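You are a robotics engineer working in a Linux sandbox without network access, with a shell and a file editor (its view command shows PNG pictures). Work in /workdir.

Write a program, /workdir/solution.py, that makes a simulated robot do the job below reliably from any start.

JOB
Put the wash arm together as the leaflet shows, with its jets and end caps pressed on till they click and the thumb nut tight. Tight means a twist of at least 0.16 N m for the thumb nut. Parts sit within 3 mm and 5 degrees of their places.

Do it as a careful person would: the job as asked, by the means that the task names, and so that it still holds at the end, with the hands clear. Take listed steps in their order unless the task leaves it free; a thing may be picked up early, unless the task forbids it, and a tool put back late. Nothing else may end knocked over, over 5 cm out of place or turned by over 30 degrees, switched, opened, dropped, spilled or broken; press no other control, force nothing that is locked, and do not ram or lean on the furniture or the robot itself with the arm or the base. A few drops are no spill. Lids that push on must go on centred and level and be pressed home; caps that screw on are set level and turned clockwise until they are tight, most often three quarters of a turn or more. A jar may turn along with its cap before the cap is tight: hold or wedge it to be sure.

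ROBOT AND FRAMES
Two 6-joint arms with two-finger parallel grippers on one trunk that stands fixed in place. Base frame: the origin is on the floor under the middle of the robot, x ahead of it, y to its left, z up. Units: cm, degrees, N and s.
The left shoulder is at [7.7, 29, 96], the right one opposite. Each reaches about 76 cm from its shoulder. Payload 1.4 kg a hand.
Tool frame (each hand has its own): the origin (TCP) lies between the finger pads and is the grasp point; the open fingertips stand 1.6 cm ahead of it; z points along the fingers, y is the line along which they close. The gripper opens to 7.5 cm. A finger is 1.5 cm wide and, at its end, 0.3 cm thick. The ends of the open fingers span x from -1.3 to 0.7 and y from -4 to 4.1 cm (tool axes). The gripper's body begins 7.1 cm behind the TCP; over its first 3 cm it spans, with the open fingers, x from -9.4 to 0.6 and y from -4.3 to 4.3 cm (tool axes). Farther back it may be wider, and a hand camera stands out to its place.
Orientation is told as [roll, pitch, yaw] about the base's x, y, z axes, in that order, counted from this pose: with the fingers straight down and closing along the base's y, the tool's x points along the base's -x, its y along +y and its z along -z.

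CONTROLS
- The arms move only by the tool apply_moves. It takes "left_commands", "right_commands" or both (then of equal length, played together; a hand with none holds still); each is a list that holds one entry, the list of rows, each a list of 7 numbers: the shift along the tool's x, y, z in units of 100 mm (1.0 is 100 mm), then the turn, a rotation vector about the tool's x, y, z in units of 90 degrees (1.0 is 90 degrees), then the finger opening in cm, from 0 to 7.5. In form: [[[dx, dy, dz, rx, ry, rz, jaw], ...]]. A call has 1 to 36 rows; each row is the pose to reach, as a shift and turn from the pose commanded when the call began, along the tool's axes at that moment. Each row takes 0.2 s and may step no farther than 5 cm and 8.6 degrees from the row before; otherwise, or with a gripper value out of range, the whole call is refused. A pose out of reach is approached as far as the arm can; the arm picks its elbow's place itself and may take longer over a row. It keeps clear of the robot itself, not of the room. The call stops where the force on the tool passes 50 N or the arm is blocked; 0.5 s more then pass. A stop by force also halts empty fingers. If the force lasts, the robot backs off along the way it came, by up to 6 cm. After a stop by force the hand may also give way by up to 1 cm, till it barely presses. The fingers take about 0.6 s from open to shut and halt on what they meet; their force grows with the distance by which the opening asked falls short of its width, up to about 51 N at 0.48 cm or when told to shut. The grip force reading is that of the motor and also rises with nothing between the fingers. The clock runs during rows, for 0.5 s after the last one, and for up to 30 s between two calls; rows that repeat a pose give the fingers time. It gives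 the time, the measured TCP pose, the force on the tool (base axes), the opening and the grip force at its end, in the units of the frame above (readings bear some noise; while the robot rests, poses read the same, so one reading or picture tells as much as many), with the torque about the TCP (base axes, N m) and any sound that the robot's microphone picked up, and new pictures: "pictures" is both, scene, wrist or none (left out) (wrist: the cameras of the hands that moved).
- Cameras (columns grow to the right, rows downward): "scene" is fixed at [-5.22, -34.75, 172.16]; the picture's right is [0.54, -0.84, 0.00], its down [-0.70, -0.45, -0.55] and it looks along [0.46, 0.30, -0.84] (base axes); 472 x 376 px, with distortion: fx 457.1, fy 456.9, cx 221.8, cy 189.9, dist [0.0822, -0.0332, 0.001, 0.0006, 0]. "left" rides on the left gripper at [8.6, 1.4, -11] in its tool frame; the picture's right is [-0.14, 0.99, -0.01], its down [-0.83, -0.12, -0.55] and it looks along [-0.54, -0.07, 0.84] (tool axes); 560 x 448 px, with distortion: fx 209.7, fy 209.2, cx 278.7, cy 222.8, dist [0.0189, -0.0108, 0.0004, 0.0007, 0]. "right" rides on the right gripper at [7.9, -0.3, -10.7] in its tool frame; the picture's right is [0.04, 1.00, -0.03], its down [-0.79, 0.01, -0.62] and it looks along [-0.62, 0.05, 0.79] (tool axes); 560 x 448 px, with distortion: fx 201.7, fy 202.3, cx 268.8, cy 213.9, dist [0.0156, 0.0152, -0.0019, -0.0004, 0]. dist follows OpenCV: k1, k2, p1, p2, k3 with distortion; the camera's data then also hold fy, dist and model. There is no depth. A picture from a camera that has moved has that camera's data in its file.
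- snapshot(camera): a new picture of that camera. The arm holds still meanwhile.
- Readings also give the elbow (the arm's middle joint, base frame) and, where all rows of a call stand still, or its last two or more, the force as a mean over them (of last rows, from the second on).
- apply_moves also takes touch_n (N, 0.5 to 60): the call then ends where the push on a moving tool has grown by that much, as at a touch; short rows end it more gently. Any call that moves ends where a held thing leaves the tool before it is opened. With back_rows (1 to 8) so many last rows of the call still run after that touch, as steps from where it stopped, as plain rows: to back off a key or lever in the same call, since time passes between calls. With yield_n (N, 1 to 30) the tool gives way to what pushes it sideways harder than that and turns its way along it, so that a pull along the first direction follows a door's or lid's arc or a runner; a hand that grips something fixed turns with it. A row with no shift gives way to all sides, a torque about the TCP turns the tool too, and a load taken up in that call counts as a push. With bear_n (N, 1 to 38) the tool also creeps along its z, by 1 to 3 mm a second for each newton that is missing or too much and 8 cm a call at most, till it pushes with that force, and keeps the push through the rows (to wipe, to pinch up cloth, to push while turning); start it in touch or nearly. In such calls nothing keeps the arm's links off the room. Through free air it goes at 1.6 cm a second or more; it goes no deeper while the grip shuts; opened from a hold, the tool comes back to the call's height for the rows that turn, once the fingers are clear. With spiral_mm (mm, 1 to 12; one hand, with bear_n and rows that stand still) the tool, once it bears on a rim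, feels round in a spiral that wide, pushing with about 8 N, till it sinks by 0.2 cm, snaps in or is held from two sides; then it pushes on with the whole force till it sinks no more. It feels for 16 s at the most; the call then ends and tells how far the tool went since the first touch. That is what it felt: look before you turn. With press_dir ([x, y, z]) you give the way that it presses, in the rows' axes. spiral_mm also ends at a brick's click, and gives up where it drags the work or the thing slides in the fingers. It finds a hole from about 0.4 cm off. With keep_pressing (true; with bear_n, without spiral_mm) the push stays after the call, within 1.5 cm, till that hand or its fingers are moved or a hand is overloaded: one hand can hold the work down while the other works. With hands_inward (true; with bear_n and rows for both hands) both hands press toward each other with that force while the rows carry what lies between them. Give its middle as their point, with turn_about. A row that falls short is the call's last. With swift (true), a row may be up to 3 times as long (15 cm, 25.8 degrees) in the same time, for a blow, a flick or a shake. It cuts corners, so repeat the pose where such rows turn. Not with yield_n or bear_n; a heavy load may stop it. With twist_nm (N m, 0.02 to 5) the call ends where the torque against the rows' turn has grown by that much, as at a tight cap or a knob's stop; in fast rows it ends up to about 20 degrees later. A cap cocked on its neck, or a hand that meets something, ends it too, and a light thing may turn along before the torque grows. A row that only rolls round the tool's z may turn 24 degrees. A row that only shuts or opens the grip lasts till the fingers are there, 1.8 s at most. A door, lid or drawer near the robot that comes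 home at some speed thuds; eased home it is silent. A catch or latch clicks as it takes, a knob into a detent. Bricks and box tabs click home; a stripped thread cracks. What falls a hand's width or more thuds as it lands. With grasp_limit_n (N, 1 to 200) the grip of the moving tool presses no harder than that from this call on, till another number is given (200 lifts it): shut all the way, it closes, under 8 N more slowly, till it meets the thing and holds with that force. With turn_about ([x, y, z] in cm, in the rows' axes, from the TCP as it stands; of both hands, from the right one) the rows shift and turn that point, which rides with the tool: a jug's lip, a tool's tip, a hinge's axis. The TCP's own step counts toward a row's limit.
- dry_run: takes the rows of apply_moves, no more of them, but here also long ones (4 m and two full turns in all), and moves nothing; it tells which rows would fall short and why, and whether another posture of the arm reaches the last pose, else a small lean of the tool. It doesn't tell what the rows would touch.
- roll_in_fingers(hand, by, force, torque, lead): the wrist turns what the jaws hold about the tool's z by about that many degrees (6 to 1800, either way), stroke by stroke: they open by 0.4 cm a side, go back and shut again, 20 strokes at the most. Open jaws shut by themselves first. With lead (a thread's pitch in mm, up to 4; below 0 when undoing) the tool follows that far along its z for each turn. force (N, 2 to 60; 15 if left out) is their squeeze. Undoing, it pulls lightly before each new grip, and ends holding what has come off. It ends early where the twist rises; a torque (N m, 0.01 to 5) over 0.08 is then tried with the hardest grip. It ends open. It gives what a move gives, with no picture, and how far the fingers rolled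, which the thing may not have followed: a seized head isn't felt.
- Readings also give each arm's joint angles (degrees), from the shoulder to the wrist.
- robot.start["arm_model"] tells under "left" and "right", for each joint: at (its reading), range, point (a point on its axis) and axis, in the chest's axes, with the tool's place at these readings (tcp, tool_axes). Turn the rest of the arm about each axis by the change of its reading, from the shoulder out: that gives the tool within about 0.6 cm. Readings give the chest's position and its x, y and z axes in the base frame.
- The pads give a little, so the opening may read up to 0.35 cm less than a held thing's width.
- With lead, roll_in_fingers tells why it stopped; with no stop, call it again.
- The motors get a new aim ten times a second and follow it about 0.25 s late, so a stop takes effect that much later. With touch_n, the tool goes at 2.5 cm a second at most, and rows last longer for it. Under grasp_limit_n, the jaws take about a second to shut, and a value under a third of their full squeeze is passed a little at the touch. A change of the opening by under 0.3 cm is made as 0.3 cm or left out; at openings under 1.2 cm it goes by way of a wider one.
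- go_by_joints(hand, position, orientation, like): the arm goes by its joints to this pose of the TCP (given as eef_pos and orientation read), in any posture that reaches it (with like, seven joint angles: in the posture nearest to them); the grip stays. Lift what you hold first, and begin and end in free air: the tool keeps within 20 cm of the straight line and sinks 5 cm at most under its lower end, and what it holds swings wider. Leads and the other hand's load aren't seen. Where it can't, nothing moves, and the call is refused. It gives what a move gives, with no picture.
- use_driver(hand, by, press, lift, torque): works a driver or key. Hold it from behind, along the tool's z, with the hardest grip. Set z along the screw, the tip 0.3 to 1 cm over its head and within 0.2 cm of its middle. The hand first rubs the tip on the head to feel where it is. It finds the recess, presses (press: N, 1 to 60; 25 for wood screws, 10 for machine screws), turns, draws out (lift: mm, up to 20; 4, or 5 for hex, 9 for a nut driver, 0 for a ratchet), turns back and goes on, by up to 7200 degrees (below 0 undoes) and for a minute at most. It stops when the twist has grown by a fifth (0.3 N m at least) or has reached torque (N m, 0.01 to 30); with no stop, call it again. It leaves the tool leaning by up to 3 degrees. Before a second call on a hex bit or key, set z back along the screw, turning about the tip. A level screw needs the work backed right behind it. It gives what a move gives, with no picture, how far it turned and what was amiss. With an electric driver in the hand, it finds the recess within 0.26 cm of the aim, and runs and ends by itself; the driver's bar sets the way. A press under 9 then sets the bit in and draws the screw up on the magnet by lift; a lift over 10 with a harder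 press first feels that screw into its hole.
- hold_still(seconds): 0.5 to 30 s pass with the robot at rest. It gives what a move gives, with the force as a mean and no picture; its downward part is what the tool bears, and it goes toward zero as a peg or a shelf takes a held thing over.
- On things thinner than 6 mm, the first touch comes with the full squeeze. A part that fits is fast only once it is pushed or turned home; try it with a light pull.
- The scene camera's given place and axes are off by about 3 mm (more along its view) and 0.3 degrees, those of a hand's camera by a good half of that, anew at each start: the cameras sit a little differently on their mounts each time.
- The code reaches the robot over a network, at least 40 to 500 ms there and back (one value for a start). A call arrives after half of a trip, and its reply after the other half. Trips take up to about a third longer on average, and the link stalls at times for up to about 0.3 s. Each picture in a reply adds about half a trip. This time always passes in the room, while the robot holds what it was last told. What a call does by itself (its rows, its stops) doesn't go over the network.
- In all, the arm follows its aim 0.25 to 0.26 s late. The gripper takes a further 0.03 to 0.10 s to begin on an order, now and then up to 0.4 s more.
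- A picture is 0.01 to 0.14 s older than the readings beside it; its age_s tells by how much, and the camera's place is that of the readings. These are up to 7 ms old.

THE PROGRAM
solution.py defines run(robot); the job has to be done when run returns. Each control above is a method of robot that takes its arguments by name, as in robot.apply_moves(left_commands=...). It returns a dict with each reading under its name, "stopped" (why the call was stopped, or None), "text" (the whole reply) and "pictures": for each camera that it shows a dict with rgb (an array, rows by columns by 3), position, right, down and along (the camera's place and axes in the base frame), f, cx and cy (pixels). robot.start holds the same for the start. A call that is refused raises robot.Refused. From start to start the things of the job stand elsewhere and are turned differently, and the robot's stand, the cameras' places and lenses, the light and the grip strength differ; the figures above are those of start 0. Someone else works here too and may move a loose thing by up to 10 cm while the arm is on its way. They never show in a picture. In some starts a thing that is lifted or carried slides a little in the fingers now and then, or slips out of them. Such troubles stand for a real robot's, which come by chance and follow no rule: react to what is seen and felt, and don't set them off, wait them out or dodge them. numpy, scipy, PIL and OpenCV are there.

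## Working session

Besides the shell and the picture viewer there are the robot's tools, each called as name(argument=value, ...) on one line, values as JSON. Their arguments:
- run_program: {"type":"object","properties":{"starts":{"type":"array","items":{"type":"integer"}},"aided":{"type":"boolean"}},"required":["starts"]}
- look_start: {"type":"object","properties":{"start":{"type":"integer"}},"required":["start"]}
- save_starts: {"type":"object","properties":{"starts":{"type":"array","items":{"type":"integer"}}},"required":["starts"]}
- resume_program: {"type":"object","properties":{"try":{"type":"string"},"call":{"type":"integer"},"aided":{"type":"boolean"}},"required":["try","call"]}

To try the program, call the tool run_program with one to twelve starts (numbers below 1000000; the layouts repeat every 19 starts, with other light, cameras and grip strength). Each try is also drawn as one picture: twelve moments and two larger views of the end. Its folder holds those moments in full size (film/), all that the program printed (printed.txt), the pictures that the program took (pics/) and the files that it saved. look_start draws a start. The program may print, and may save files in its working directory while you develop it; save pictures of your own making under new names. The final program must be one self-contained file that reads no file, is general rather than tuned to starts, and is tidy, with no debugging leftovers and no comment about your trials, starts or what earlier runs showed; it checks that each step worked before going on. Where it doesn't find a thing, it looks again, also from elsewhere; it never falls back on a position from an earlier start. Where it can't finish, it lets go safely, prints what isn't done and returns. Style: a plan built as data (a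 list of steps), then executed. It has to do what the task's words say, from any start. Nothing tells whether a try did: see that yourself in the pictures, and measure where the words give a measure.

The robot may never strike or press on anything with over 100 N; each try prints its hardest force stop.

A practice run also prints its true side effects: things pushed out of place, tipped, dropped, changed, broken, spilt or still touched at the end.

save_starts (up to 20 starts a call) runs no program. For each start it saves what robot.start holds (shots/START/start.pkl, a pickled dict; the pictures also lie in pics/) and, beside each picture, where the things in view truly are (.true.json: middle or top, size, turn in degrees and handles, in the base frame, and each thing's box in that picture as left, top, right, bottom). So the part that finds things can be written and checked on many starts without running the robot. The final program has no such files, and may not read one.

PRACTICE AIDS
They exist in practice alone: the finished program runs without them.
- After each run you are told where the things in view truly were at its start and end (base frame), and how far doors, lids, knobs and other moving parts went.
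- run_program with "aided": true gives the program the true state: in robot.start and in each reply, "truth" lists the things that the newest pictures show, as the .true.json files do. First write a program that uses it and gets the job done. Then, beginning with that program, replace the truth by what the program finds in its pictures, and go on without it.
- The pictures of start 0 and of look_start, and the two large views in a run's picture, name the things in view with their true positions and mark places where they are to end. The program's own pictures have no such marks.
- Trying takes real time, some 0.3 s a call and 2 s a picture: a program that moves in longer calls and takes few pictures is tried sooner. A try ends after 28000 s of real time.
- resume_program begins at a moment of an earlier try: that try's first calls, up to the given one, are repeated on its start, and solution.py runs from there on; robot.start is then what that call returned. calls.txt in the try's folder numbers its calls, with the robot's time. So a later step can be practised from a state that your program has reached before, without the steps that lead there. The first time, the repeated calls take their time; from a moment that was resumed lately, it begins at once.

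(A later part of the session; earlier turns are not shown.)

```bash
cd /workdir && cat src/6_arm.py src/7_plan.py
```

```text
# ---------------------------------------------------------------- moving an arm

PAD = np.array([0.0, 0.0, 1.15])    # where things are held, in tool axes
FINGERTIP = np.array([0.45, 0.0, 1.6])   # the lowest point of the shut, leaning fingers
HEADROOM = 3.6                      # of the pads over what they pass on their way


def stance(point, heading, lean):
    """The tool pose with the pads at a point and the fingers leaning toward a heading."""
    rotation = turn(UP * heading) @ turn([0, -lean, 0]) @ FINGERS_DOWN
    return pose(rotation, point - rotation @ PAD)


class Arm:
    """Moves one arm to poses in the table frame, against its joints' friction."""
    STIFFNESS = np.array([80.0, 80, 80, 10, 10, 10])                # N m / rad
    FRICTION = np.array([0.4, 1.1, 0.8, 0.6, 0.6, 0.6]) * DEG       # how far a joint trails

    def __init__(self, robot, side, world):
        self.robot, self.side, self.world = robot, side, world
        self.links = Linkage(side, robot.start, world.state)
        self.commanded, self.joints = self.links.read(robot.start)
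        picture = robot.start["pictures"][side]
        axes = Rotation.from_matrix(np.c_[picture["right"], picture["down"], picture["along"]])
        self.bracket = inverse(self.links.forward(self.joints)[0]) @ pose(axes.as_matrix(), picture["position"])
        self.width = self.jaw = min(robot.start[f"{side}_width"], 7.5)
        self.aim, self.droop, self.trail = self.joints, np.zeros(6), [self.joints]
        self.reply, self.in_step, self.snapped = robot.start, False, False
        self.load = None

    def tool(self):
        return self.links.true(self.joints)[0]

    def pad(self):
        return apply(self.tool(), PAD)

    def mount(self):
        error = self.world.state[self.side, "mount"]
        return self.bracket @ pose(turn(error[3:]), error[:3])

    def azimuth(self, point):
        return bearing(point - self.links.base)

    def posture(self, goal, least_bend=28, yielding=False):
        """Joint angles for a pose, or None; a yielding arm stops short of its joints' limits."""
        azimuth = self.azimuth(goal[:3, 3])
        roll = wrap(heading_of(goal) - azimuth)
        joints = self.links.solve(goal, np.array([-azimuth, 0.7, 1.4, 0.8, 1.57, roll]))
        if joints is None or joints[2] < least_bend * DEG:
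            return None
        within = np.clip(joints, *(self.links.limits + np.radians([4, -4])).T)
        return within if np.abs(within - joints).max() <= yielding * 25 * DEG else None

    def nearest(self, goal):
        """Joint angles for a pose, drawn in toward the shoulder as far as need be."""
        inward = -direction(self.azimuth(goal[:3, 3]))
        for pull in np.arange(0, 25, 0.7):
            joints = self.posture(shifted(goal, inward * pull), yielding=True)
            if joints is not None:
                return joints
        raise Trouble(f"the {self.side} hand can't reach a place")

    def call(self, control, **arguments):
        try:
            return getattr(self.robot, control)(**arguments)
        except self.robot.Refused as refusal:
            raise Halt(f"a move was refused: {refusal}") from None

    def note(self, reply):
        before, (measured, self.joints) = self.joints, self.links.read(reply)
        self.reply, self.width = reply, reply[f"{self.side}_width"]
        self.snapped |= any(word in str(reply.get("heard")) for word in ("snap", "click"))
        self.links.moved(self.joints - before)
        halted = reply["stopped"] or "out of reach" in reply["text"]
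        if halted:
            self.commanded, self.aim, self.in_step = measured, self.joints, False
        if self.load and (self.width < 0.6 or "left the tool" in str(reply["stopped"])):
            part = self.load
            self.world.lose(part)
            raise Trouble(f"the {part.name} slipped out of the fingers")
        if halted:
            raise Halt(reply["stopped"] or f"the {self.side} hand fell short")

    def twist(self):
        """How hard the work resists a clockwise turn, in N m, the joints' friction included."""
        return self.reply[f"{self.side}_moment"][2]

    def play(self, postures, look=False, **options):
        """Goes through a list of joint angles; with look, gives the view at their end."""
        poses, self.trail = [self.commanded], [self.aim, *postures]
        for joints in postures:
            last, step = poses[-1], difference(self.links.forward(joints)[0], poses[-1])
            count = int(max(length(step[:3]) / 3.5, length(step[3:]) / (7.5 * DEG))) + 1
            poses += [pose(turn(step[3:] * k / count) @ last[:3, :3], last[:3, 3] + step[:3] * k / count)
                      for k in range(1, count + 1)]
        for first in range(1, len(poses), 36):
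            part = poses[first:first + 36]
            steps = [inverse(self.commanded) @ goal for goal in part]
            rows = [np.r_[step[:3, 3] / 10, turn_vector(step[:3, :3]) / (90 * DEG), self.jaw].tolist()
                    for step in steps]
            pictures = "wrist" if look and part[-1] is poses[-1] else "none"
            reply = self.call("apply_moves", **{f"{self.side}_commands": [rows]}, pictures=pictures, **options)
            self.commanded, self.aim = part[-1], postures[-1]
            self.note(reply)
        return self.world.look(self, self.reply["pictures"][self.side]) if look else None

    def back_off(self):
        """Goes a little way back along the last move."""
        reached = np.argmin(length(np.array(self.trail) - self.joints))
        self.play(self.trail[reached::-1][:4])

    def grip(self, opening, **options):
        self.jaw = float(np.clip(opening, 0, 7.5))
        self.play([self.aim] * 4, **options)

    def jump(self, goal):
        """Goes to a pose by the joints, which also tells anew what pose is commanded."""
        self.aim = self.nearest(goal)
        tool = self.links.forward(self.aim)[0]
        angles = Rotation.from_matrix(tool[:3, :3] @ FINGERS_DOWN).as_euler("xyz", degrees=True)
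        reply = self.call("go_by_joints", hand=self.side, position=tool[:3, 3].tolist(), orientation=angles.tolist())
        self.commanded, self.in_step = tool, True
        self.note(reply)

    def shaken(self, postures, strength=1.0):
        """The postures with a small tremble that keeps the joints from sticking."""
        swing = (-1.0) ** np.arange(1, len(postures) + 1) * strength
        return list(np.array(postures) + np.outer(swing, self.FRICTION * [1, 1, -1, 1, 1, 1]))

    def settle(self, goal, look=True, rows=3):
        """Goes to a nearby pose and lets the tremble die away there."""
        joints = self.nearest(goal) - self.droop
        way = [self.aim + (joints - self.aim) * min(k / rows, 1) for k in range(1, rows + 12)]
        return self.play(self.shaken(way, np.minimum(np.arange(len(way))[::-1] / 6, 1.7)), look)

    def hover(self, goal):
        """Settles at a pose in free air, and learns how far the joints droop there."""
        view = self.settle(goal)
        self.droop += 0.3 * np.clip(self.joints - self.aim - self.droop, -self.FRICTION, self.FRICTION)
        return view

    def rise(self, height, look=False):
        """Goes straight up by a height, slowly at first."""
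        start = self.tool()
        lifts = [lift for lift in (0.2, 0.5, 0.9, 1.4, 2.0, 2.8, 3.8, 5.0, 6.5) if lift < height]
        way = self.shaken([self.nearest(shifted(start, UP * lift)) for lift in lifts])
        return self.play(way + [self.nearest(shifted(start, UP * height))] * (1 + look), look)

    def travel(self, goal, look=False):
        """Goes over everything to a pose, swinging sideways at the nearer of the two ends."""
        if not self.in_step:
            self.play([self.nearest(self.overhead(self.tool(), 6))])
            with suppress(Halt):
                self.jump(self.tool())
        start = self.tool()
        corners = [apply(start, PAD), apply(goal, PAD)]
        near, far = sorted(corners, key=lambda corner: corner[0])
        if far[0] > near[0] + 3 and abs(far[1] - near[1]) > 8:
            corners.insert(1, np.r_[max(near[0], min(far[0], 38)), far[1:]])
        run = np.r_[0, np.cumsum(length(np.diff(corners, axis=0)) + 1e-6)]
        spin = difference(goal, start)[3:]
        way = []
        for share in np.linspace(0, 1, int(run[-1] / 3) + 2):
            rotation = turn(spin * share) @ start[:3, :3]
            point = [np.interp(share * run[-1], run, axis) for axis in np.transpose(corners)]
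            way.append(self.overhead(pose(rotation, point - rotation @ PAD)))
        return self.play([self.nearest(step) for step in way + [goal] * (1 + look)], look)

    def overhead(self, tool, extra=0.0):
        """A pose, raised if need be to clear whatever stands near it."""
        posts, pad = self.world.posts(), apply(tool, PAD)
        width = 5 + 13 * bool(self.load and self.load.name in BODIES)
        tops = posts[:, 2] - np.maximum(length(posts[:, :2] - pad[:2]) - posts[:, 3] - width, 0)
        return shifted(tool, UP * max(max(tops.max(), 2.4) + HEADROOM + extra - pad[2], 0))

    def look(self):
        return self.world.look(self, self.robot.snapshot(camera=self.side)["pictures"][self.side])

    def nudge(self, point, shift):
        """Moves a point that rides with the tool a little sideways, by the wrist alone."""
        tool, jacobian = self.links.true(self.joints)
        slopes = (jacobian[:3] + np.cross(jacobian[3:].T, point - tool[:3, 3]).T)[:2, 3:5]
        change = np.linalg.solve(slopes, shift[:2])
        aim, pulse = self.aim.copy(), np.zeros(6)
        aim[3:5], pulse[3:5] = self.joints[3:5] + change, np.clip(2 * change, -0.4 * DEG, 0.4 * DEG)
        self.play([aim + pulse, aim])

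    def swing(self, point):
        """How a point that rides with the tool moves as the shoulder alone turns."""
        tool, jacobian = self.links.true(self.joints)
        return jacobian[:3, 1] + np.cross(jacobian[3:, 1], point - tool[:3, 3])

    def loaded(self, joints, force, twist=0.0):
        """What to command for the tool to bear down, and twist clockwise, at these joint angles."""
        jacobian = self.links.true(joints)[1]
        return joints - (jacobian[2] * force / 100 + jacobian[5] * twist) / self.STIFFNESS

    def lower(self, point, depth):
        """Brings a point that rides with the tool down by the shoulder alone."""
        angle = depth / -self.swing(point)[2] + 0.7 * self.FRICTION[1]
        last = self.aim.copy()
        last[1] = self.joints[1] - self.droop[1] + angle
        self.play([self.aim + (last - self.aim) * share for share in (0.3, 0.5, 0.65, 0.8, 0.9, 1)])

    def bear(self, force, twist=0.0, look=False):
        """Presses straight down with a force and a clockwise twist, which are brought on evenly."""
        last = self.loaded(self.joints - self.droop, force, twist)
        return self.play([self.aim + (last - self.aim) * k / 6 for k in range(1, 7)], look)

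    def wind(self, pivot, angle, force):
        """Turns the tool clockwise round an upright line while it bears down."""
        start, count = self.tool(), int(abs(angle) / (5 * DEG)) + 2
        spins = [turn(-UP * part) for part in np.linspace(0, angle, count)]
        way = [self.nearest(pose(spin, pivot - spin @ pivot) @ start) for spin in spins]
        self.play([self.loaded(joints - self.droop, force) for joints in way])

    def release(self, opening):
        """Eases off any force, then opens the fingers."""
        for _ in range(2):
            self.bear(0)
        self.grip(opening)
# ---------------------------------------------------------------- choosing a grasp

GRASP_HEIGHTS = {"wash jet": 0.9, "wide jet": 0.9, "end cap": 0.95, "bearing sleeve": 1.3,
                 "rinse arm": 0.95, "thrust ring": 0.8, "thumb nut": 1.2}
JAW_ROOM = 1.4                      # how much wider than a part the fingers open
LEANS = np.array([14, 18, 22, 26, 31, 37, 43]) * DEG
STAND = 20.0                        # how far ahead a low hand has to stay of the robot's stand


@dataclass(frozen=True, order=True)
class Approach:
    """A way for a hand to stand at a place, and how awkward it is."""
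    cost: float
    heading: float = 0.0


def gripper_points(arm, opening):
    """Points all over the fingers, the gripper's body, the wrist and the camera, in tool axes."""
    points = [arm.mount()[:3, 3] + corner for corner in itertools.product((-2.4, -0.8, 0.8, 2.4), repeat=3)]
    points += itertools.product(np.linspace(-9.4, 0.6, 6), np.linspace(-4.3, 4.3, 6), [-7.1])
    points += itertools.product((-7.4, -1.4), (-3, 3), (-13, -19, -25))
    for z in (1.6, 1.2, 0.7, 0.1, -0.6, -1.4, -2.4, -3.4, -4.4, -5.4):
        back, front, thickness = (np.interp(-z, -FINGER[:, 0], column) for column in FINGER.T[1:])
        points += [(x, side * (opening / 2 + y), z) for x in np.linspace(back, front, 7)
                   for y in (0, thickness + 0.1) for side in (-1, 1)]
    return np.array(points)


def crowding(points, posts):
    """A cost that grows as points come near the things that stand on the table."""
    beside = length(points[:, None, :2] - posts[:, :2]) - posts[:, 3]
    room = np.maximum(beside, points[:, 2:] - posts[:, 2]).min(0)
    return np.square(np.maximum(0.45 + 0.05 * posts[:, 2] - room, 0) / 0.5).sum()


def approach(arm, point, lean, opening, posts, headings=None, facing=None):
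    """The least awkward way for an arm to bring its pads to a point at a given lean."""
    azimuth, best = arm.azimuth(point), Approach(np.inf)
    body = gripper_points(arm, opening)
    posts = posts[(length(posts[:, :2] - point[:2]) < 20 + posts[:, 3]) & (posts[:, 2] > point[2] - 0.7)]
    options = []
    for heading in azimuth + np.arange(-75, 76, 15) * DEG if headings is None else headings:
        aside = wrap(heading - azimuth)
        wrist = point - direction(heading) * 25.5 * np.sin(lean - 10 * DEG)
        if 17 < length((wrist - arm.links.base)[:2]) < 55 and abs(aside) < 110 * DEG:
            tool = stance(point, heading, lean)
            hand, camera = apply(tool, body), (tool @ arm.mount())[:3, 3]
            cost = (aside / (65 * DEG)) ** 2 + crowding(hand, posts)
            cost += 2 * max(STAND - hand[:, 0].min(), 0) ** 2 + 1.5 * max(5.5 - camera[2], 0) ** 2
            cost += 0 if facing is None else 2.5 * np.sin(heading - facing) ** 4
            options.append(Approach(cost, heading))
    for option in sorted(options):
        if option.cost < best.cost:
            joints = arm.posture(stance(point, option.heading, lean), least_bend=31)
            if joints is not None:
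                stretch = max(60 * DEG - joints[2], 0) / (16 * DEG)
                best = min(best, Approach(option.cost + stretch ** 2, option.heading))
    return best
```

```bash
cd /workdir && cat src/4_model.py src/5_world.py
```

```text
# ---------------------------------------------------------------- the arms' geometry

class Linkage:
    """One arm's kinematics, both as its motors read them and as they truly are."""
    JOINTS = [0, 1, 3, 4, 5, 6]
    ERRORS = {      # mean and spread
        "offsets": (0, np.radians([0.25, 0.7, 0.6, 3.2, 1.6, 1.8])),
        "sag": (np.radians([-0.65, 0, -0.7, 0]), np.radians([0.6, 0.2, 0.8, 0.3])),
        "base": ([0, 0, 0, 0.2 * DEG, -0.85 * DEG], [0.3, 0.3, 0.3, 0.3 * DEG, 0.55 * DEG]),
        "field": (0, [0.09] * 3 + [0.08 * DEG] * 3),        # changes smoothly with the posture
        "play": (0, [0.18 * DEG]),                          # slack of the first joint
        "mount": (0, [0.2] * 3 + [0.2 * DEG] * 3),          # of the camera
    }

    def __init__(self, side, start, state):
        model, chest = start["arm_model"][side], np.array(start["chest position"])
        self.side, self.state = side, state
        self.zero = np.radians(model["at"])[self.JOINTS]
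        self.limits = np.radians(model["range"])[self.JOINTS]
        self.pivots = np.array(model["point"])[self.JOINTS] + chest
        self.axes = np.array(model["axis"])[self.JOINTS]
        self.axes /= length(self.axes)[:, None]
        axes = Rotation.from_matrix(np.transpose(model["tool_axes"])).as_matrix()
        self.home = pose(axes, model["tcp"] + chest)
        self.base = self.pivots[0] * [1, 1, 0]
        self.keys = [(side, name) for name in self.ERRORS] + ["table"]
        self.memo = None, None
        self.forget()

    def forget(self):
        for name, (mean, sigma) in self.ERRORS.items():
            self.state.add((self.side, name), mean, sigma)

    def moved(self, change):
        """Lets the errors that depend on the posture change with a move of the joints."""
        for name, way in ("field", length(change) / 0.8), ("play", abs(change[0]) / 0.02):
            self.state.fade((self.side, name), np.exp(-0.01 - way), self.ERRORS[name][1])

    def forward(self, joints):
        """The pose that the motors read at these joint angles, and its Jacobian."""
        chain, axes, pivots = np.eye(4), [], []
        for axis, pivot, angle in zip(self.axes, self.pivots, joints - self.zero):
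            axes.append(chain[:3, :3] @ axis)
            pivots.append(apply(chain, pivot))
            rotation = turn(axis * angle)
            chain = chain @ pose(rotation, pivot - rotation @ pivot)
        chain = chain @ self.home
        return chain, np.hstack([np.cross(axes, chain[:3, 3] - pivots), axes]).T

    def true(self, joints):
        """The tool's true pose in the table frame, and its Jacobian."""
        blocks = [self.state[key] for key in self.keys]
        inputs = np.concatenate([joints] + blocks).tobytes()
        if inputs != self.memo[0]:
            offsets, sag, base, field_error, play, _, table = blocks
            sags = sag * self.forward(joints)[1][2, 1:5] / 40
            # The readings make up for the wrist's offsets where the tool is straight ahead.
            tool, jacobian = self.forward(joints + offsets + np.r_[play + 0.3 * offsets[4], sags, 0])
            shift, tilt = base[:3] + [23.5 * offsets[3], 0, -table[0]], turn(np.r_[base[3:], 0])
            tool = pose(tilt, shift + self.pivots[0] - tilt @ self.pivots[0]) @ tool
            tool = pose(turn(field_error[3:]) @ tool[:3, :3], tool[:3, 3] + field_error[:3])
            self.memo = inputs, (tool, jacobian)
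        return self.memo[1]

    def solve(self, goal, joints, model=None):
        """Joint angles near the given ones that bring the tool to a pose, or None."""
        for _ in range(20):
            tool, jacobian = (model or self.true)(joints)
            error = difference(goal, tool)
            if np.abs(error).max() < 1e-4:
                return joints
            step = np.linalg.solve(jacobian, error)
            joints = joints + step * min(1, 0.3 / np.abs(step).max())
        return None

    def read(self, reply):
        """The tool's pose as a reply gives it, and the joint angles that agree with it."""
        rotation = Rotation.from_euler("xyz", reply[f"{self.side}_orientation"], degrees=True)
        tool = pose(rotation.as_matrix() @ FINGERS_DOWN, reply[f"{self.side}_eef_pos"])
        joints = np.radians(reply[f"{self.side}_joint angles"])[self.JOINTS]
        rough, jacobian = self.forward(joints)
        weight = np.repeat([0.05 ** 2, 1.0], 3)
        normal = jacobian.T * weight @ jacobian + np.eye(6)
        return tool, joints + np.linalg.solve(normal, jacobian.T * weight @ difference(tool, rough))
# ---------------------------------------------------------------- the things on the table

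@dataclass(eq=False)
class Thing:
    """A rigid thing; the filter holds its foot's x, y, z and its angle under this key."""
    name: str
    marks: list                     # (shape, place along the thing, height)
    holder: object = None           # the arm that carries it, or the wash arm that it sits on
    grip: np.ndarray = None         # from the table frame at the grasp to tool axes
    level: float = None             # the height of what it stands on, once that is sure
    trust: float = 0.0
    seen: list = field(default_factory=list)    # its marks found in the last picture
    missed: list = field(default_factory=list)  # those that should have been found


class World:
    """All that is known of the table and the things on it."""

    def __init__(self, start):
        self.state, self.things = Filter(), []
        self.sought = set(SHAPES)       # the kinds of parts that are still needed
        self.falls = []                 # where parts have gone missing
        self.usual_table = start["chest position"][2] - 22
        self.forget()

    def forget(self):
        """Keeps only what the wash arm carries, and where it was last."""
        for thing in self.loose():
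            self.remove(thing)
        self.state.add("table", self.usual_table, [2.0])
        self.state.add("scale", 1, [0.05])
        self.found, self.surprised = False, False

    @property
    def scale(self):
        return self.state["scale"][0]

    @property
    def wash_arm(self):
        return next((thing for thing in self.things if thing.name == "wash arm"), None)

    def mounted(self, name):
        return next(thing for thing in self.things if thing.name == name and thing.holder is self.wash_arm)

    def loose(self, name=None):
        return [thing for thing in self.things
                if thing.holder is None and thing.name != "wash arm" and name in (None, thing.name)]

    def frame(self, thing):
        """The frame in which the filter holds a thing."""
        if thing.holder is None:
            return np.eye(4)
        if isinstance(thing.holder, Thing):
            block = self.state[thing.holder]
            return pose(turn(UP * block[3]), block[:3])
        return thing.holder.tool() @ thing.grip

    def angle(self, thing):
        return bearing(self.frame(thing)[:3, :3] @ direction(self.state[thing][3]))

    def point(self, thing, along=0.0, height=0.0):
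        """A point of a thing, given at the thing's nominal size, in the table frame."""
        block = self.state[thing]
        point = block[:3] + self.scale * (direction(block[3]) * along + UP * height)
        return point if thing.holder is None else apply(self.frame(thing), point)

    def centre(self, thing, mark):
        kind, along, height = mark
        return self.point(thing, along, height + SHAPES[kind].centre)

    def add(self, name, foot, angle=0.0, marks=None):
        thing = Thing(name, list(marks or ROWS.get(name, [(name, 0.0, 0.0)])))
        self.things.append(thing)
        self.guess(thing, foot, angle)
        return thing

    def guess(self, thing, foot, angle):
        height, spread = (0.0, 0.0) if thing.name == "wash arm" else (0.8 * TRAY_FLOOR, 0.2)
        self.state.add(thing, np.r_[foot[:2], height, angle], [3, 3, spread, 0.2])
        thing.level = None

    def remove(self, thing):
        self.things.remove(thing)
        self.state.drop(thing)

    def attach(self, thing, arm):
        """From now on the thing rides with an arm's tool."""
        grip = inverse(arm.tool())

        def carried():
            frame, block = inverse(arm.tool() @ grip), self.state[thing]
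            return np.r_[apply(frame, block[:3]), block[3] + frame[1, 0]]

        self.state.redefine(thing, carried, arm.links.keys + [thing])
        thing.holder, thing.grip, arm.load = arm, grip, thing

    def detach(self, thing):
        self.state.redefine(thing, lambda: np.r_[self.point(thing), self.angle(thing)],
                            thing.holder.links.keys + [thing])
        thing.holder.load = thing.holder = None

    def lose(self, thing):
        """Gives up a part that has left the fingers or its place, and notes where to look for it."""
        self.falls.append(self.point(thing))
        if thing.holder:
            self.detach(thing)
        self.remove(thing)

    def fit(self, thing, along, height):
        """From now on a held part belongs to the wash arm."""
        self.detach(thing)
        if thing.name in ("rinse arm", "thumb nut"):
            angle = self.angle(thing) - self.angle(self.wash_arm)
            self.state.add(thing, [0, 0, height * self.scale, angle], [0.04, 0.04, 0.1, 2 * DEG])
            thing.holder = self.wash_arm
            return
        self.remove(thing)
        if along:
            self.mark((thing.name, along, height))

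    def mark(self, mark):
        """Notes what now shows at a place along the wash arm."""
        self.wash_arm.marks = [other for other in self.wash_arm.marks if other[1] != mark[1]] + [mark]

    def carrying(self, thing, foot, heading):
        """The tool pose at a heading that holds a thing upright with its foot at a point."""
        at_grasp = inverse(thing.grip)
        spin = turn(UP * (heading - heading_of(at_grasp)))
        return pose(spin, foot - spin @ self.state[thing][:3]) @ at_grasp

    def look(self, arm, picture):
        """Takes in a picture of an arm's camera."""
        view = View(picture, arm.mount(), arm.width)
        if arm.load is None and arm.width > 2.5 and arm.pad()[2] > 4.5:
            self.sight_fingers(arm, view)
        view.pose = arm.tool() @ arm.mount()
        if arm.load:
            self.follow_slip(arm, view)
        blobs = view.blobs()
        for thing in self.things:
            thing.seen, thing.missed = [], []
        marks = self.expected(view, self.things if self.found else self.loose(), 0.8)
        self.take_in(arm, view, marks, self.match(arm, view, blobs, marks)[1])
        if self.found and len(self.wash_arm.missed) > max(len(self.wash_arm.seen), 2):
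            self.surprised = True
        self.weed(view)
        self.find_bars(arm, view, blobs)
        self.find_parts(arm, view, blobs)
        self.settle_levels()
        return view

    def sight_fingers(self, arm, view):
        """Learns from the open fingertips how the camera sits on the hand."""
        tips = {side: view.fingertip(side, arm.width) for side in (-1, 1)}
        tips = {side: pixel for side, pixel in tips.items() if pixel is not None}

        def pixels():
            view.pose = arm.mount()
            return view.project([finger_corners(side, arm.width, FINGER)[2] for side in tips])

        if len(tips) == 2:
            self.state.observe(pixels, [(arm.side, "mount")], list(tips.values()), 0.6)

    def follow_slip(self, arm, view):
        """Moves a held thing to where it shows, if it has slid in the fingers."""
        thing, mark = arm.load, arm.load.marks[0]
        seed = view.project(self.centre(thing, mark))
        pixel = view.measure(mark[0], self.point(thing), self.scale, seed, search=8, least=0.72, sure=True)
        if pixel is not None and length(pixel - seed) > 1.2:
            self.state.loosen(thing, [0.08, 0.08, 0.4, 0.03])
            self.state.observe(*self.predictor(arm, view, [(thing, mark)]), pixel, 0.7)

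    def expected(self, view, things, plainness=0.0):
        marks = [(thing, mark, self.centre(thing, mark)) for thing in things for mark in thing.marks]
        return [(thing, mark) for thing, mark, centre in marks
                if view.plainness(mark[0], centre) > plainness and view.shows(centre + CIRCLE[::12] * 0.2).any()]

    def predictor(self, arm, view, marks):
        """A function that gives the marks' pixels, and the blocks that it reads."""
        def pixels():
            view.pose = arm.tool() @ arm.mount()
            return view.project([self.centre(thing, mark) for thing, mark in marks])

        things = [thing for thing, _ in marks]
        return pixels, arm.links.keys + ["scale"] + things + [t.holder for t in things if isinstance(t.holder, Thing)]

    def match(self, arm, view, blobs, marks):
        if not marks:
            return 0.0, []
        pixels, jacobian = self.state.linearise(*self.predictor(arm, view, marks))
        noise = [0.6 + 0.15 * view.sharpness(self.centre(*pair)) for pair in marks]
        candidates = [blobs[mark[0]][:0 if thing is arm.load else None] for thing, mark in marks]
        return associate(pixels.reshape(-1, 2), jacobian @ self.state.cov @ jacobian.T, candidates, np.array(noise))

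    def take_in(self, arm, view, marks, seeds):
        """Measures marks near their seed pixels, the nearest first, and updates the filter."""
        free, found = view.free.copy(), []
        ranges = [view.distance(self.centre(*pair)) for pair in marks]
        for index in np.argsort(ranges):
            (thing, mark), (seed, slack) = marks[index], seeds[index]
            kind, foot = mark[0], self.point(thing, *mark[1:])
            known = thing is arm.load or (thing.trust > 1.2 and ranges[index] < 22)
            search = 2 + (0 if SHAPES[kind].steel else min(1.5 * slack, 5))
            pixel = view.measure(kind, foot, self.scale, seed, free, search, sure=known)
            outline = view.silhouette(kind, foot, self.scale) + seed - view.project(self.centre(thing, mark))
            clear = sample(free, outline).mean()
            faint = SHAPES[kind].steel and view.plainness(kind, foot) < 1.3
            if pixel is not None:
                sigma = (0.2 + 0.01 * ranges[index]) * (3 - 2 * clear) + 0.2 * faint * view.sharpness(foot)
                found.append((marks[index], pixel, [sigma]))
            elif clear > 0.8:
                thing.missed.append(mark)
            if not SHAPES[kind].steel and (pixel is not None or thing.holder):
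                edge = np.int32(hull(outline).round())
                cv2.polylines(cv2.fillConvexPoly(free, edge, 0), [edge], True, 0, 3)
        if found:
            pairs, pixels, sigmas = zip(*found)
            fits = self.state.observe(*self.predictor(arm, view, pairs), pixels, np.array(sigmas))
            for (thing, mark), fit in zip(pairs, fits):
                (thing.seen if fit else thing.missed).append(mark)
        view.pose = arm.tool() @ arm.mount()

    def weed(self, view):
        """Drops the loose things that don't show where they should, or where another shows."""
        for thing in self.loose():
            foot = self.point(thing)
            if thing.seen or thing.missed:
                weight = min(2, 30 / view.distance(foot)) ** 2
                thing.trust = min(thing.trust + (1 if len(thing.seen) > len(thing.missed) else -0.7) * weight, 8)
            doubled = any(other.seen and other.trust > thing.trust * bool(thing.seen) and self.gap(other, foot) < 0.3
                          for other in self.loose() if thing.name not in ROWS)
            if thing.trust < 0 or doubled:
                self.remove(thing)

    def find_row(self, arm, view, blobs, name, marks, last_angle):
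        """Searches a whole picture for the wash arm or the rinse arm; gives its middle and angle."""
        heights = {kind: height + SHAPES[kind].centre for kind, _, height in marks}
        points = np.vstack([view.ground(blobs[kind], height) for kind, height in heights.items()])
        rows = []
        for middle, angle in find_rows(points, sorted({along for _, along, _ in marks}), 0.2):
            angle = last_angle + wrap(angle - last_angle, np.pi)
            trial = self.add(name, middle, angle, marks)
            pairs = self.expected(view, [trial])
            score, seeds = self.match(arm, view, blobs, pairs)
            count = sum(view.measure(mark[0], self.point(trial, *mark[1:]), self.scale, seed) is not None
                        for (_, mark), (seed, _) in zip(pairs, seeds))
            self.remove(trial)
            if count >= 0.8 * len(marks):
                rows.append((score, middle, angle))
        return max(rows, key=lambda row: row[0])[1:] if rows else None

    def find_bars(self, arm, view, blobs):
        """Finds the wash arm and the rinse arm where they are unknown or have been moved."""
        for name in ["wash arm"] + ["rinse arm"] * ("rinse arm" in self.sought):
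            thing = next((thing for thing in self.things if thing.name == name), None)
            if thing and (thing.holder or len(thing.seen) > 2 * len(thing.missed)):
                continue
            last = (thing.marks, self.angle(thing)) if thing else (ROWS[name], np.pi / 2)
            row = self.find_row(arm, view, blobs, name, *last)
            if row is None:
                continue
            if thing is None:
                thing = self.add(name, *row)
            elif thing is self.wash_arm and not self.found or len(thing.missed) > 1:
                self.guess(thing, *row)
            elif length((row[0] - self.point(thing))[:2]) > 2.0:
                self.guess(thing, *row)
                self.surprised = True
            else:
                continue
            self.found |= thing is self.wash_arm
            thing.trust, thing.seen, thing.missed = 3, [], []
            marks = self.expected(view, [thing])
            self.take_in(arm, view, marks, self.match(arm, view, blobs, marks)[1])
            for other in self.loose():
                if other is not thing and self.gap(thing, self.point(other)) < 0:
                    self.remove(other)

    def find_parts(self, arm, view, blobs):
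        """Adds the small parts that a picture shows where none was known."""
        marks, seeds = [], []
        for kind, shape in SHAPES.items():
            if shape.steel or kind in ROWS or kind not in self.sought:
                continue
            for seed, centre in zip(blobs[kind], view.ground(blobs[kind], TRAY_FLOOR + shape.centre)):
                foot = centre - UP * shape.centre
                near = [t for t in self.things if t.holder is None and self.gap(t, foot) < 0.8 * shape.radius]
                if view.distance(foot) > 45 or any(t.name in ROWS or not t.missed for t in near):
                    continue
                pixel = view.measure(kind, foot, self.scale, seed, least=0.75)
                if pixel is not None and not self.explained(view, pixel, marks):
                    for thing in near:
                        self.remove(thing)
                    thing = self.add(kind, view.ground(pixel, TRAY_FLOOR + shape.centre)[0])
                    thing.trust = min(2, 30 / view.distance(foot)) ** 2 / 2
                    marks.append((thing, thing.marks[0]))
                    seeds.append((pixel, 0))
        self.take_in(arm, view, marks, seeds)

    def explained(self, view, pixel, new_marks):
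        """Whether a pixel lies on a mark that is accounted for."""
        marks = new_marks + [(thing, mark) for thing in self.things
                             for mark in (thing.marks if thing.holder or thing.name in ROWS else thing.seen)]
        outlines = (view.silhouette(mark[0], self.point(thing, *mark[1:]), self.scale) for thing, mark in marks)
        return any(cv2.pointPolygonTest(hull(outline), tuple(pixel), True) > -1 for outline in outlines)

    def gap(self, thing, point):
        """The level distance from a thing's edge to a point."""
        half, radius = FOOTPRINTS.get(thing.name) or (0.0, SHAPES[thing.name].radius)
        offset, axis = (point - self.point(thing)) * [1, 1, 0], direction(self.angle(thing))
        along = np.clip(offset @ axis, -half * self.scale, half * self.scale)
        return length(offset - np.multiply.outer(along, axis)) - radius * self.scale

    def settle_levels(self):
        """Sets loose things on the tray's floor or on the table once it is sure which."""
        for thing in self.loose():
            if thing.level is None:
                height, sigma = self.state[thing][2], self.state.sigma(thing)[2]
                odds = TRAY_FLOOR * (height - TRAY_FLOOR / 2) / sigma ** 2
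                if abs(odds) > 7:
                    thing.level = TRAY_FLOOR * (odds > 0)
                    self.state.observe(lambda: self.state[thing][2], [thing], thing.level, 0.02)

    def posts(self, without=None):
        """All that stands on the table, as rows of x, y, top and radius of upright cylinders."""
        rows = [[0, 0, 0, 0]]
        for thing in self.things:
            if thing is without or thing.holder not in (None, self.wash_arm):
                continue
            posts = [(along, height + SHAPES[kind].height, SHAPES[kind].radius) for kind, along, height in thing.marks]
            rows += [np.r_[self.point(thing, along, top), radius * self.scale]
                     for along, top, radius in posts + BODIES.get(thing.name, [])]
        return np.array(rows)
```

```bash
cd /workdir && cat src/1_head.py src/2_filter.py
```

```text
"""Puts the wash arm together as its leaflet shows.

One Kalman filter holds the places of all things and the errors of both arms, and
every hand picture refines it. PLAN lists the leaflet's steps; each is carried out
and checked before the next. Lengths are in cm and angles in radians unless a name
says otherwise. The table frame is the base frame moved up to the table top.
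"""
import itertools
from collections import Counter
from contextlib import suppress
from dataclasses import dataclass, field, replace

import cv2
import numpy as np
from scipy.spatial import cKDTree
from scipy.spatial.transform import Rotation

DEG = np.pi / 180
UP = np.array([0.0, 0.0, 1.0])


@dataclass(frozen=True)
class Shape:
    """A round thing at its nominal size, and the colour of its upper face."""
    profile: tuple                  # (radius, height) from the foot up
    bore: float = 0.0               # radius of the hole seen from above
    flat: bool = False              # measured by its upper face, not by its outline
    hue: tuple = None               # middle and spread, in degrees
    grey: tuple = None              # least and greatest brightness against the table's

    @property
    def radius(self):
        return max(radius for radius, _ in self.profile)

    @property
    def height(self):
        return self.profile[-1][1]

    @property
    def centre(self):
        """The height of the point that pictures measure."""
        return self.height if self.flat else self.height / 2

    @property
    def steel(self):
        return not (self.hue or self.grey)


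def drum(radius, height, bevel=0.05):
    return (radius - bevel, 0), (radius, bevel), (radius, height - bevel), (radius - bevel, height)


JET = ((0.75, 0), (0.8, 0.05), (0.8, 1.2), (0.5, 1.7))
SHAPES = {
    "wash jet": Shape(JET, hue=(222, 22)),
    "wide jet": Shape(JET, hue=(2, 24)),
    "end cap": Shape(drum(1.15, 1.5, 0.15), grey=(0, 0.65)),
    "bearing sleeve": Shape(drum(1.2, 2.0), 0.65, flat=True, grey=(0.6, 9)),
    "rinse arm": Shape(drum(1.6, 1.5), 0.65, flat=True, grey=(0, 1)),
    "thrust ring": Shape(drum(1.25, 1.1), 0.65, hue=(128, 28)),
    "thumb nut": Shape(drum(1.5, 1.6), 0.42, flat=True, hue=(45, 18)),
    "nipple": Shape(drum(0.35, 0.8), 0.2, flat=True),
    "spigot": Shape(drum(0.65, 0.8), 0.4, flat=True),
    "nozzle": Shape(((0.42, 0), (0.17, 0.35))),
}

# The wash arm and the rinse arm at nominal size: places along them, and heights.
NIPPLES = (-12.6, -10.0, -7.4, -4.8, 4.8, 7.4, 10.0, 12.6)
SPIGOTS = (-15.6, 15.6)
NOZZLES = (-12.0, -8.4, -4.8, 4.8, 8.4, 12.0)
DECK, NIPPLE_TOP, HUB_TOP, SHAFT_TOP, SPINDLE_TOP = 1.8, 2.6, 2.4, 7.0, 8.6
NOZZLE_FOOT = 1.5
PITCH = 0.125
TRAY_FLOOR = 0.4
FOOTPRINTS = {"wash arm": (15.6, 2.6), "rinse arm": (12.0, 1.2)}    # half length, half width
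BODIES = {      # upright cylinders that stand for them: place along, top, radius
    "wash arm": [(at, DECK, 2.4 - abs(at) / 20) for at in range(-16, 17, 2)]
    + [(0, HUB_TOP, 2.8), (0, SPINDLE_TOP, 0.6)],
    "rinse arm": [(at, NOZZLE_FOOT, 0.8) for at in np.linspace(-12.4, 12.4, 25)],
}
ROWS = {
    "wash arm": [("nipple", at, DECK) for at in NIPPLES]
    + [("spigot", at, DECK) for at in SPIGOTS],
    "rinse arm": [("rinse arm", 0.0, 0.0)] + [("nozzle", at, NOZZLE_FOOT) for at in NOZZLES],
}

# A finger in tool axes, from tip to root: z, least x, greatest x, thickness.
FINGER = np.array([[1.6, -0.5, 0.55, 0.25], [-1.4, -3.2, 0.7, 0.65],
                   [-5.4, -7.0, 0.7, 2.35], [-6.6, -8.0, 0.7, 2.35]])


class Trouble(Exception):
    """A step did not go as planned."""


class Halt(Trouble):
    """A move ended early."""


# ---------------------------------------------------------------- geometry

def turn(vector):
    return cv2.Rodrigues(np.asarray(vector, float))[0]


def turn_vector(matrix):
    return Rotation.from_matrix(matrix).as_rotvec()


def pose(rotation=np.eye(3), position=(0, 0, 0)):
    matrix = np.eye(4)
    matrix[:3, :3], matrix[:3, 3] = rotation, position
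    return matrix


def inverse(matrix):
    return pose(matrix[:3, :3].T, -matrix[:3, 3] @ matrix[:3, :3])


def apply(matrix, points):
    return np.asarray(points) @ matrix[:3, :3].T + matrix[:3, 3]


def shifted(matrix, shift):
    return pose(matrix[:3, :3], matrix[:3, 3] + shift)


def difference(goal, start):
    """The shift and the turn, in fixed axes, that lead from one pose to another."""
    return np.r_[goal[:3, 3] - start[:3, 3], turn_vector(goal[:3, :3] @ start[:3, :3].T)]


def direction(angle):
    return np.array([np.cos(angle), np.sin(angle), 0.0])


def bearing(vector):
    return np.arctan2(vector[1], vector[0])


def heading_of(tool):
    return bearing(tool[:3, 1]) - np.pi / 2


def wrap(angle, period=2 * np.pi):
    return (angle + period / 2) % period - period / 2


def length(vectors):
    return np.linalg.norm(vectors, axis=-1)


CIRCLE = np.array([direction(a) for a in np.arange(48) * np.pi / 24])
FINGERS_DOWN = np.diag([-1.0, 1.0, -1.0])
# ---------------------------------------------------------------- estimation

class Filter:
    """An extended Kalman filter over named blocks of numbers."""

    def __init__(self):
        self.mean, self.cov, self.slots = np.zeros(0), np.zeros((0, 0)), {}

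    def __getitem__(self, key):
        return self.mean[self.slots[key]]

    def sigma(self, key):
        return np.sqrt(np.diag(self.cov)[self.slots[key]])

    def add(self, key, mean, sigma):
        """Starts a block, or starts it afresh."""
        if key in self.slots:
            self.drop(key)
        self.slots[key] = len(self.mean) + np.arange(len(sigma))
        self.mean = np.r_[self.mean, mean + np.zeros(len(sigma))]
        self.cov = np.pad(self.cov, (0, len(sigma)))
        self.loosen(key, sigma)

    def drop(self, key):
        gone = self.slots.pop(key)
        self.mean = np.delete(self.mean, gone)
        self.cov = np.delete(np.delete(self.cov, gone, 0), gone, 1)
        self.slots = {k: slot - len(gone) * (slot > gone[0]) for k, slot in self.slots.items()}

    def loosen(self, key, sigma):
        self.cov[self.slots[key], self.slots[key]] += np.square(sigma)

    def shift(self, key, change, sigma):
        self.mean[self.slots[key]] += change
        self.loosen(key, sigma)

    def fade(self, key, kept, sigma):
        """Lets a block with a lasting spread of sigma forget all but a share of its value."""
        slot = self.slots[key]
        self.mean[slot] *= kept
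        self.cov[slot] *= kept
        self.cov[:, slot] *= kept
        self.loosen(key, np.multiply(sigma, np.sqrt(1 - kept ** 2)))

    def linearise(self, function, keys):
        """The value and the Jacobian of a function that reads the given blocks."""
        value = np.ravel(function())
        jacobian = np.zeros((len(value), len(self.mean)))
        for index in np.unique(np.concatenate([self.slots[key] for key in keys])):
            self.mean[index] += 1e-5
            jacobian[:, index] = (np.ravel(function()) - value) / 1e-5
            self.mean[index] -= 1e-5
        return value, jacobian

    def redefine(self, key, function, keys):
        value, jacobian = self.linearise(function, keys)
        change = np.eye(len(self.mean))
        change[self.slots[key]] = jacobian
        self.mean[self.slots[key]] = value
        self.cov = change @ self.cov @ change.T

    def observe(self, function, keys, measured, sigma):
        """Takes in rows of measurements, discounting wild ones; tells which rows fit."""
        measured = np.atleast_2d(measured)
        sigma = sigma + np.zeros(measured.shape)
        prior, doubt = self.mean.copy(), np.ones((len(measured), 1))
        for _ in range(4):
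            value, jacobian = self.linearise(function, keys)
            surprise = measured.ravel() - value + jacobian @ (self.mean - prior)
            reach = self.cov @ jacobian.T
            for _ in range(6):
                weight = np.linalg.inv(jacobian @ reach + np.diag((sigma ** 2 * doubt).ravel()))
                step = reach @ weight @ surprise
                rest = (surprise - jacobian @ step).reshape(measured.shape)
                misfit = length(rest / sigma)
                doubt = 1 + (misfit[:, None] / 2.5) ** 4
            self.mean = prior + step
            if np.abs((measured - np.reshape(function(), rest.shape) - rest) / sigma).max() < 0.3:
                break
        self.cov -= reach @ weight @ reach.T
        self.cov = (self.cov + self.cov.T) / 2
        return misfit < 3.5


def associate(pixels, cov, blobs, noise):
    """Pairs expected marks with blobs so that the pairs agree with each other.

    pixels and cov are the marks' expected places and joint covariance; blobs holds the
    candidates of each mark. Gives the pairing's score, and for each mark its likeliest
    place and how many pixels that may be off.
    """
    owner = np.repeat(np.arange(len(blobs)), [len(found) for found in blobs])
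    spots, index = np.vstack(blobs), np.arange(len(blobs))
    noise = noise ** 2 + 0.002 * np.diag(cov).reshape(-1, 2).sum(1)

    def rate(mean, spread):
        own = spread.reshape(len(index), 2, -1, 2)[index, :, index] + noise[:, None, None] * np.eye(2)
        miss = spots - mean[owner]
        distance = np.einsum("ni,nij,nj->n", miss, np.linalg.inv(own)[owner], miss)
        gain = 7 - distance / 2 - np.log(np.linalg.det(own))[owner] / 2
        return np.where(distance < 14, gain, -np.inf), own

    def grow(pick):
        mean, spread, free, total = pixels, cov, np.ones(len(owner), bool), 0.0
        gain, own = rate(mean, spread)
        picks = []
        while np.isfinite(gain[pick]):
            mark = owner[pick]
            total += gain[pick]
            picks.append(pick)
            link = spread[:, 2 * mark:2 * mark + 2]
            pull = link @ np.linalg.inv(own[mark])
            mean = mean + (pull @ (spots[pick] - mean[mark])).reshape(-1, 2)
            spread = spread - pull @ link.T
            free &= (owner != mark) & (length(spots - spots[pick]) > 2)
            gain, own = rate(mean, spread)
            gain[~free] = -np.inf
            pick = gain.argmax()
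        rest = np.zeros(mean.shape)
        rest[owner[picks]] = (spots[picks] - mean[owner[picks]]) / 2
        return total, mean + rest, spread + np.diag(rest.ravel() ** 2)

    first, _ = rate(pixels, cov)
    tries = [grow(pick) for pick in np.argsort(-first)[:40] if np.isfinite(first[pick])]
    score, mean, spread = max(tries, key=lambda result: result[0], default=(0.0, pixels, cov))
    return score, list(zip(mean, np.sqrt(np.diag(spread).reshape(-1, 2).max(1))))
```

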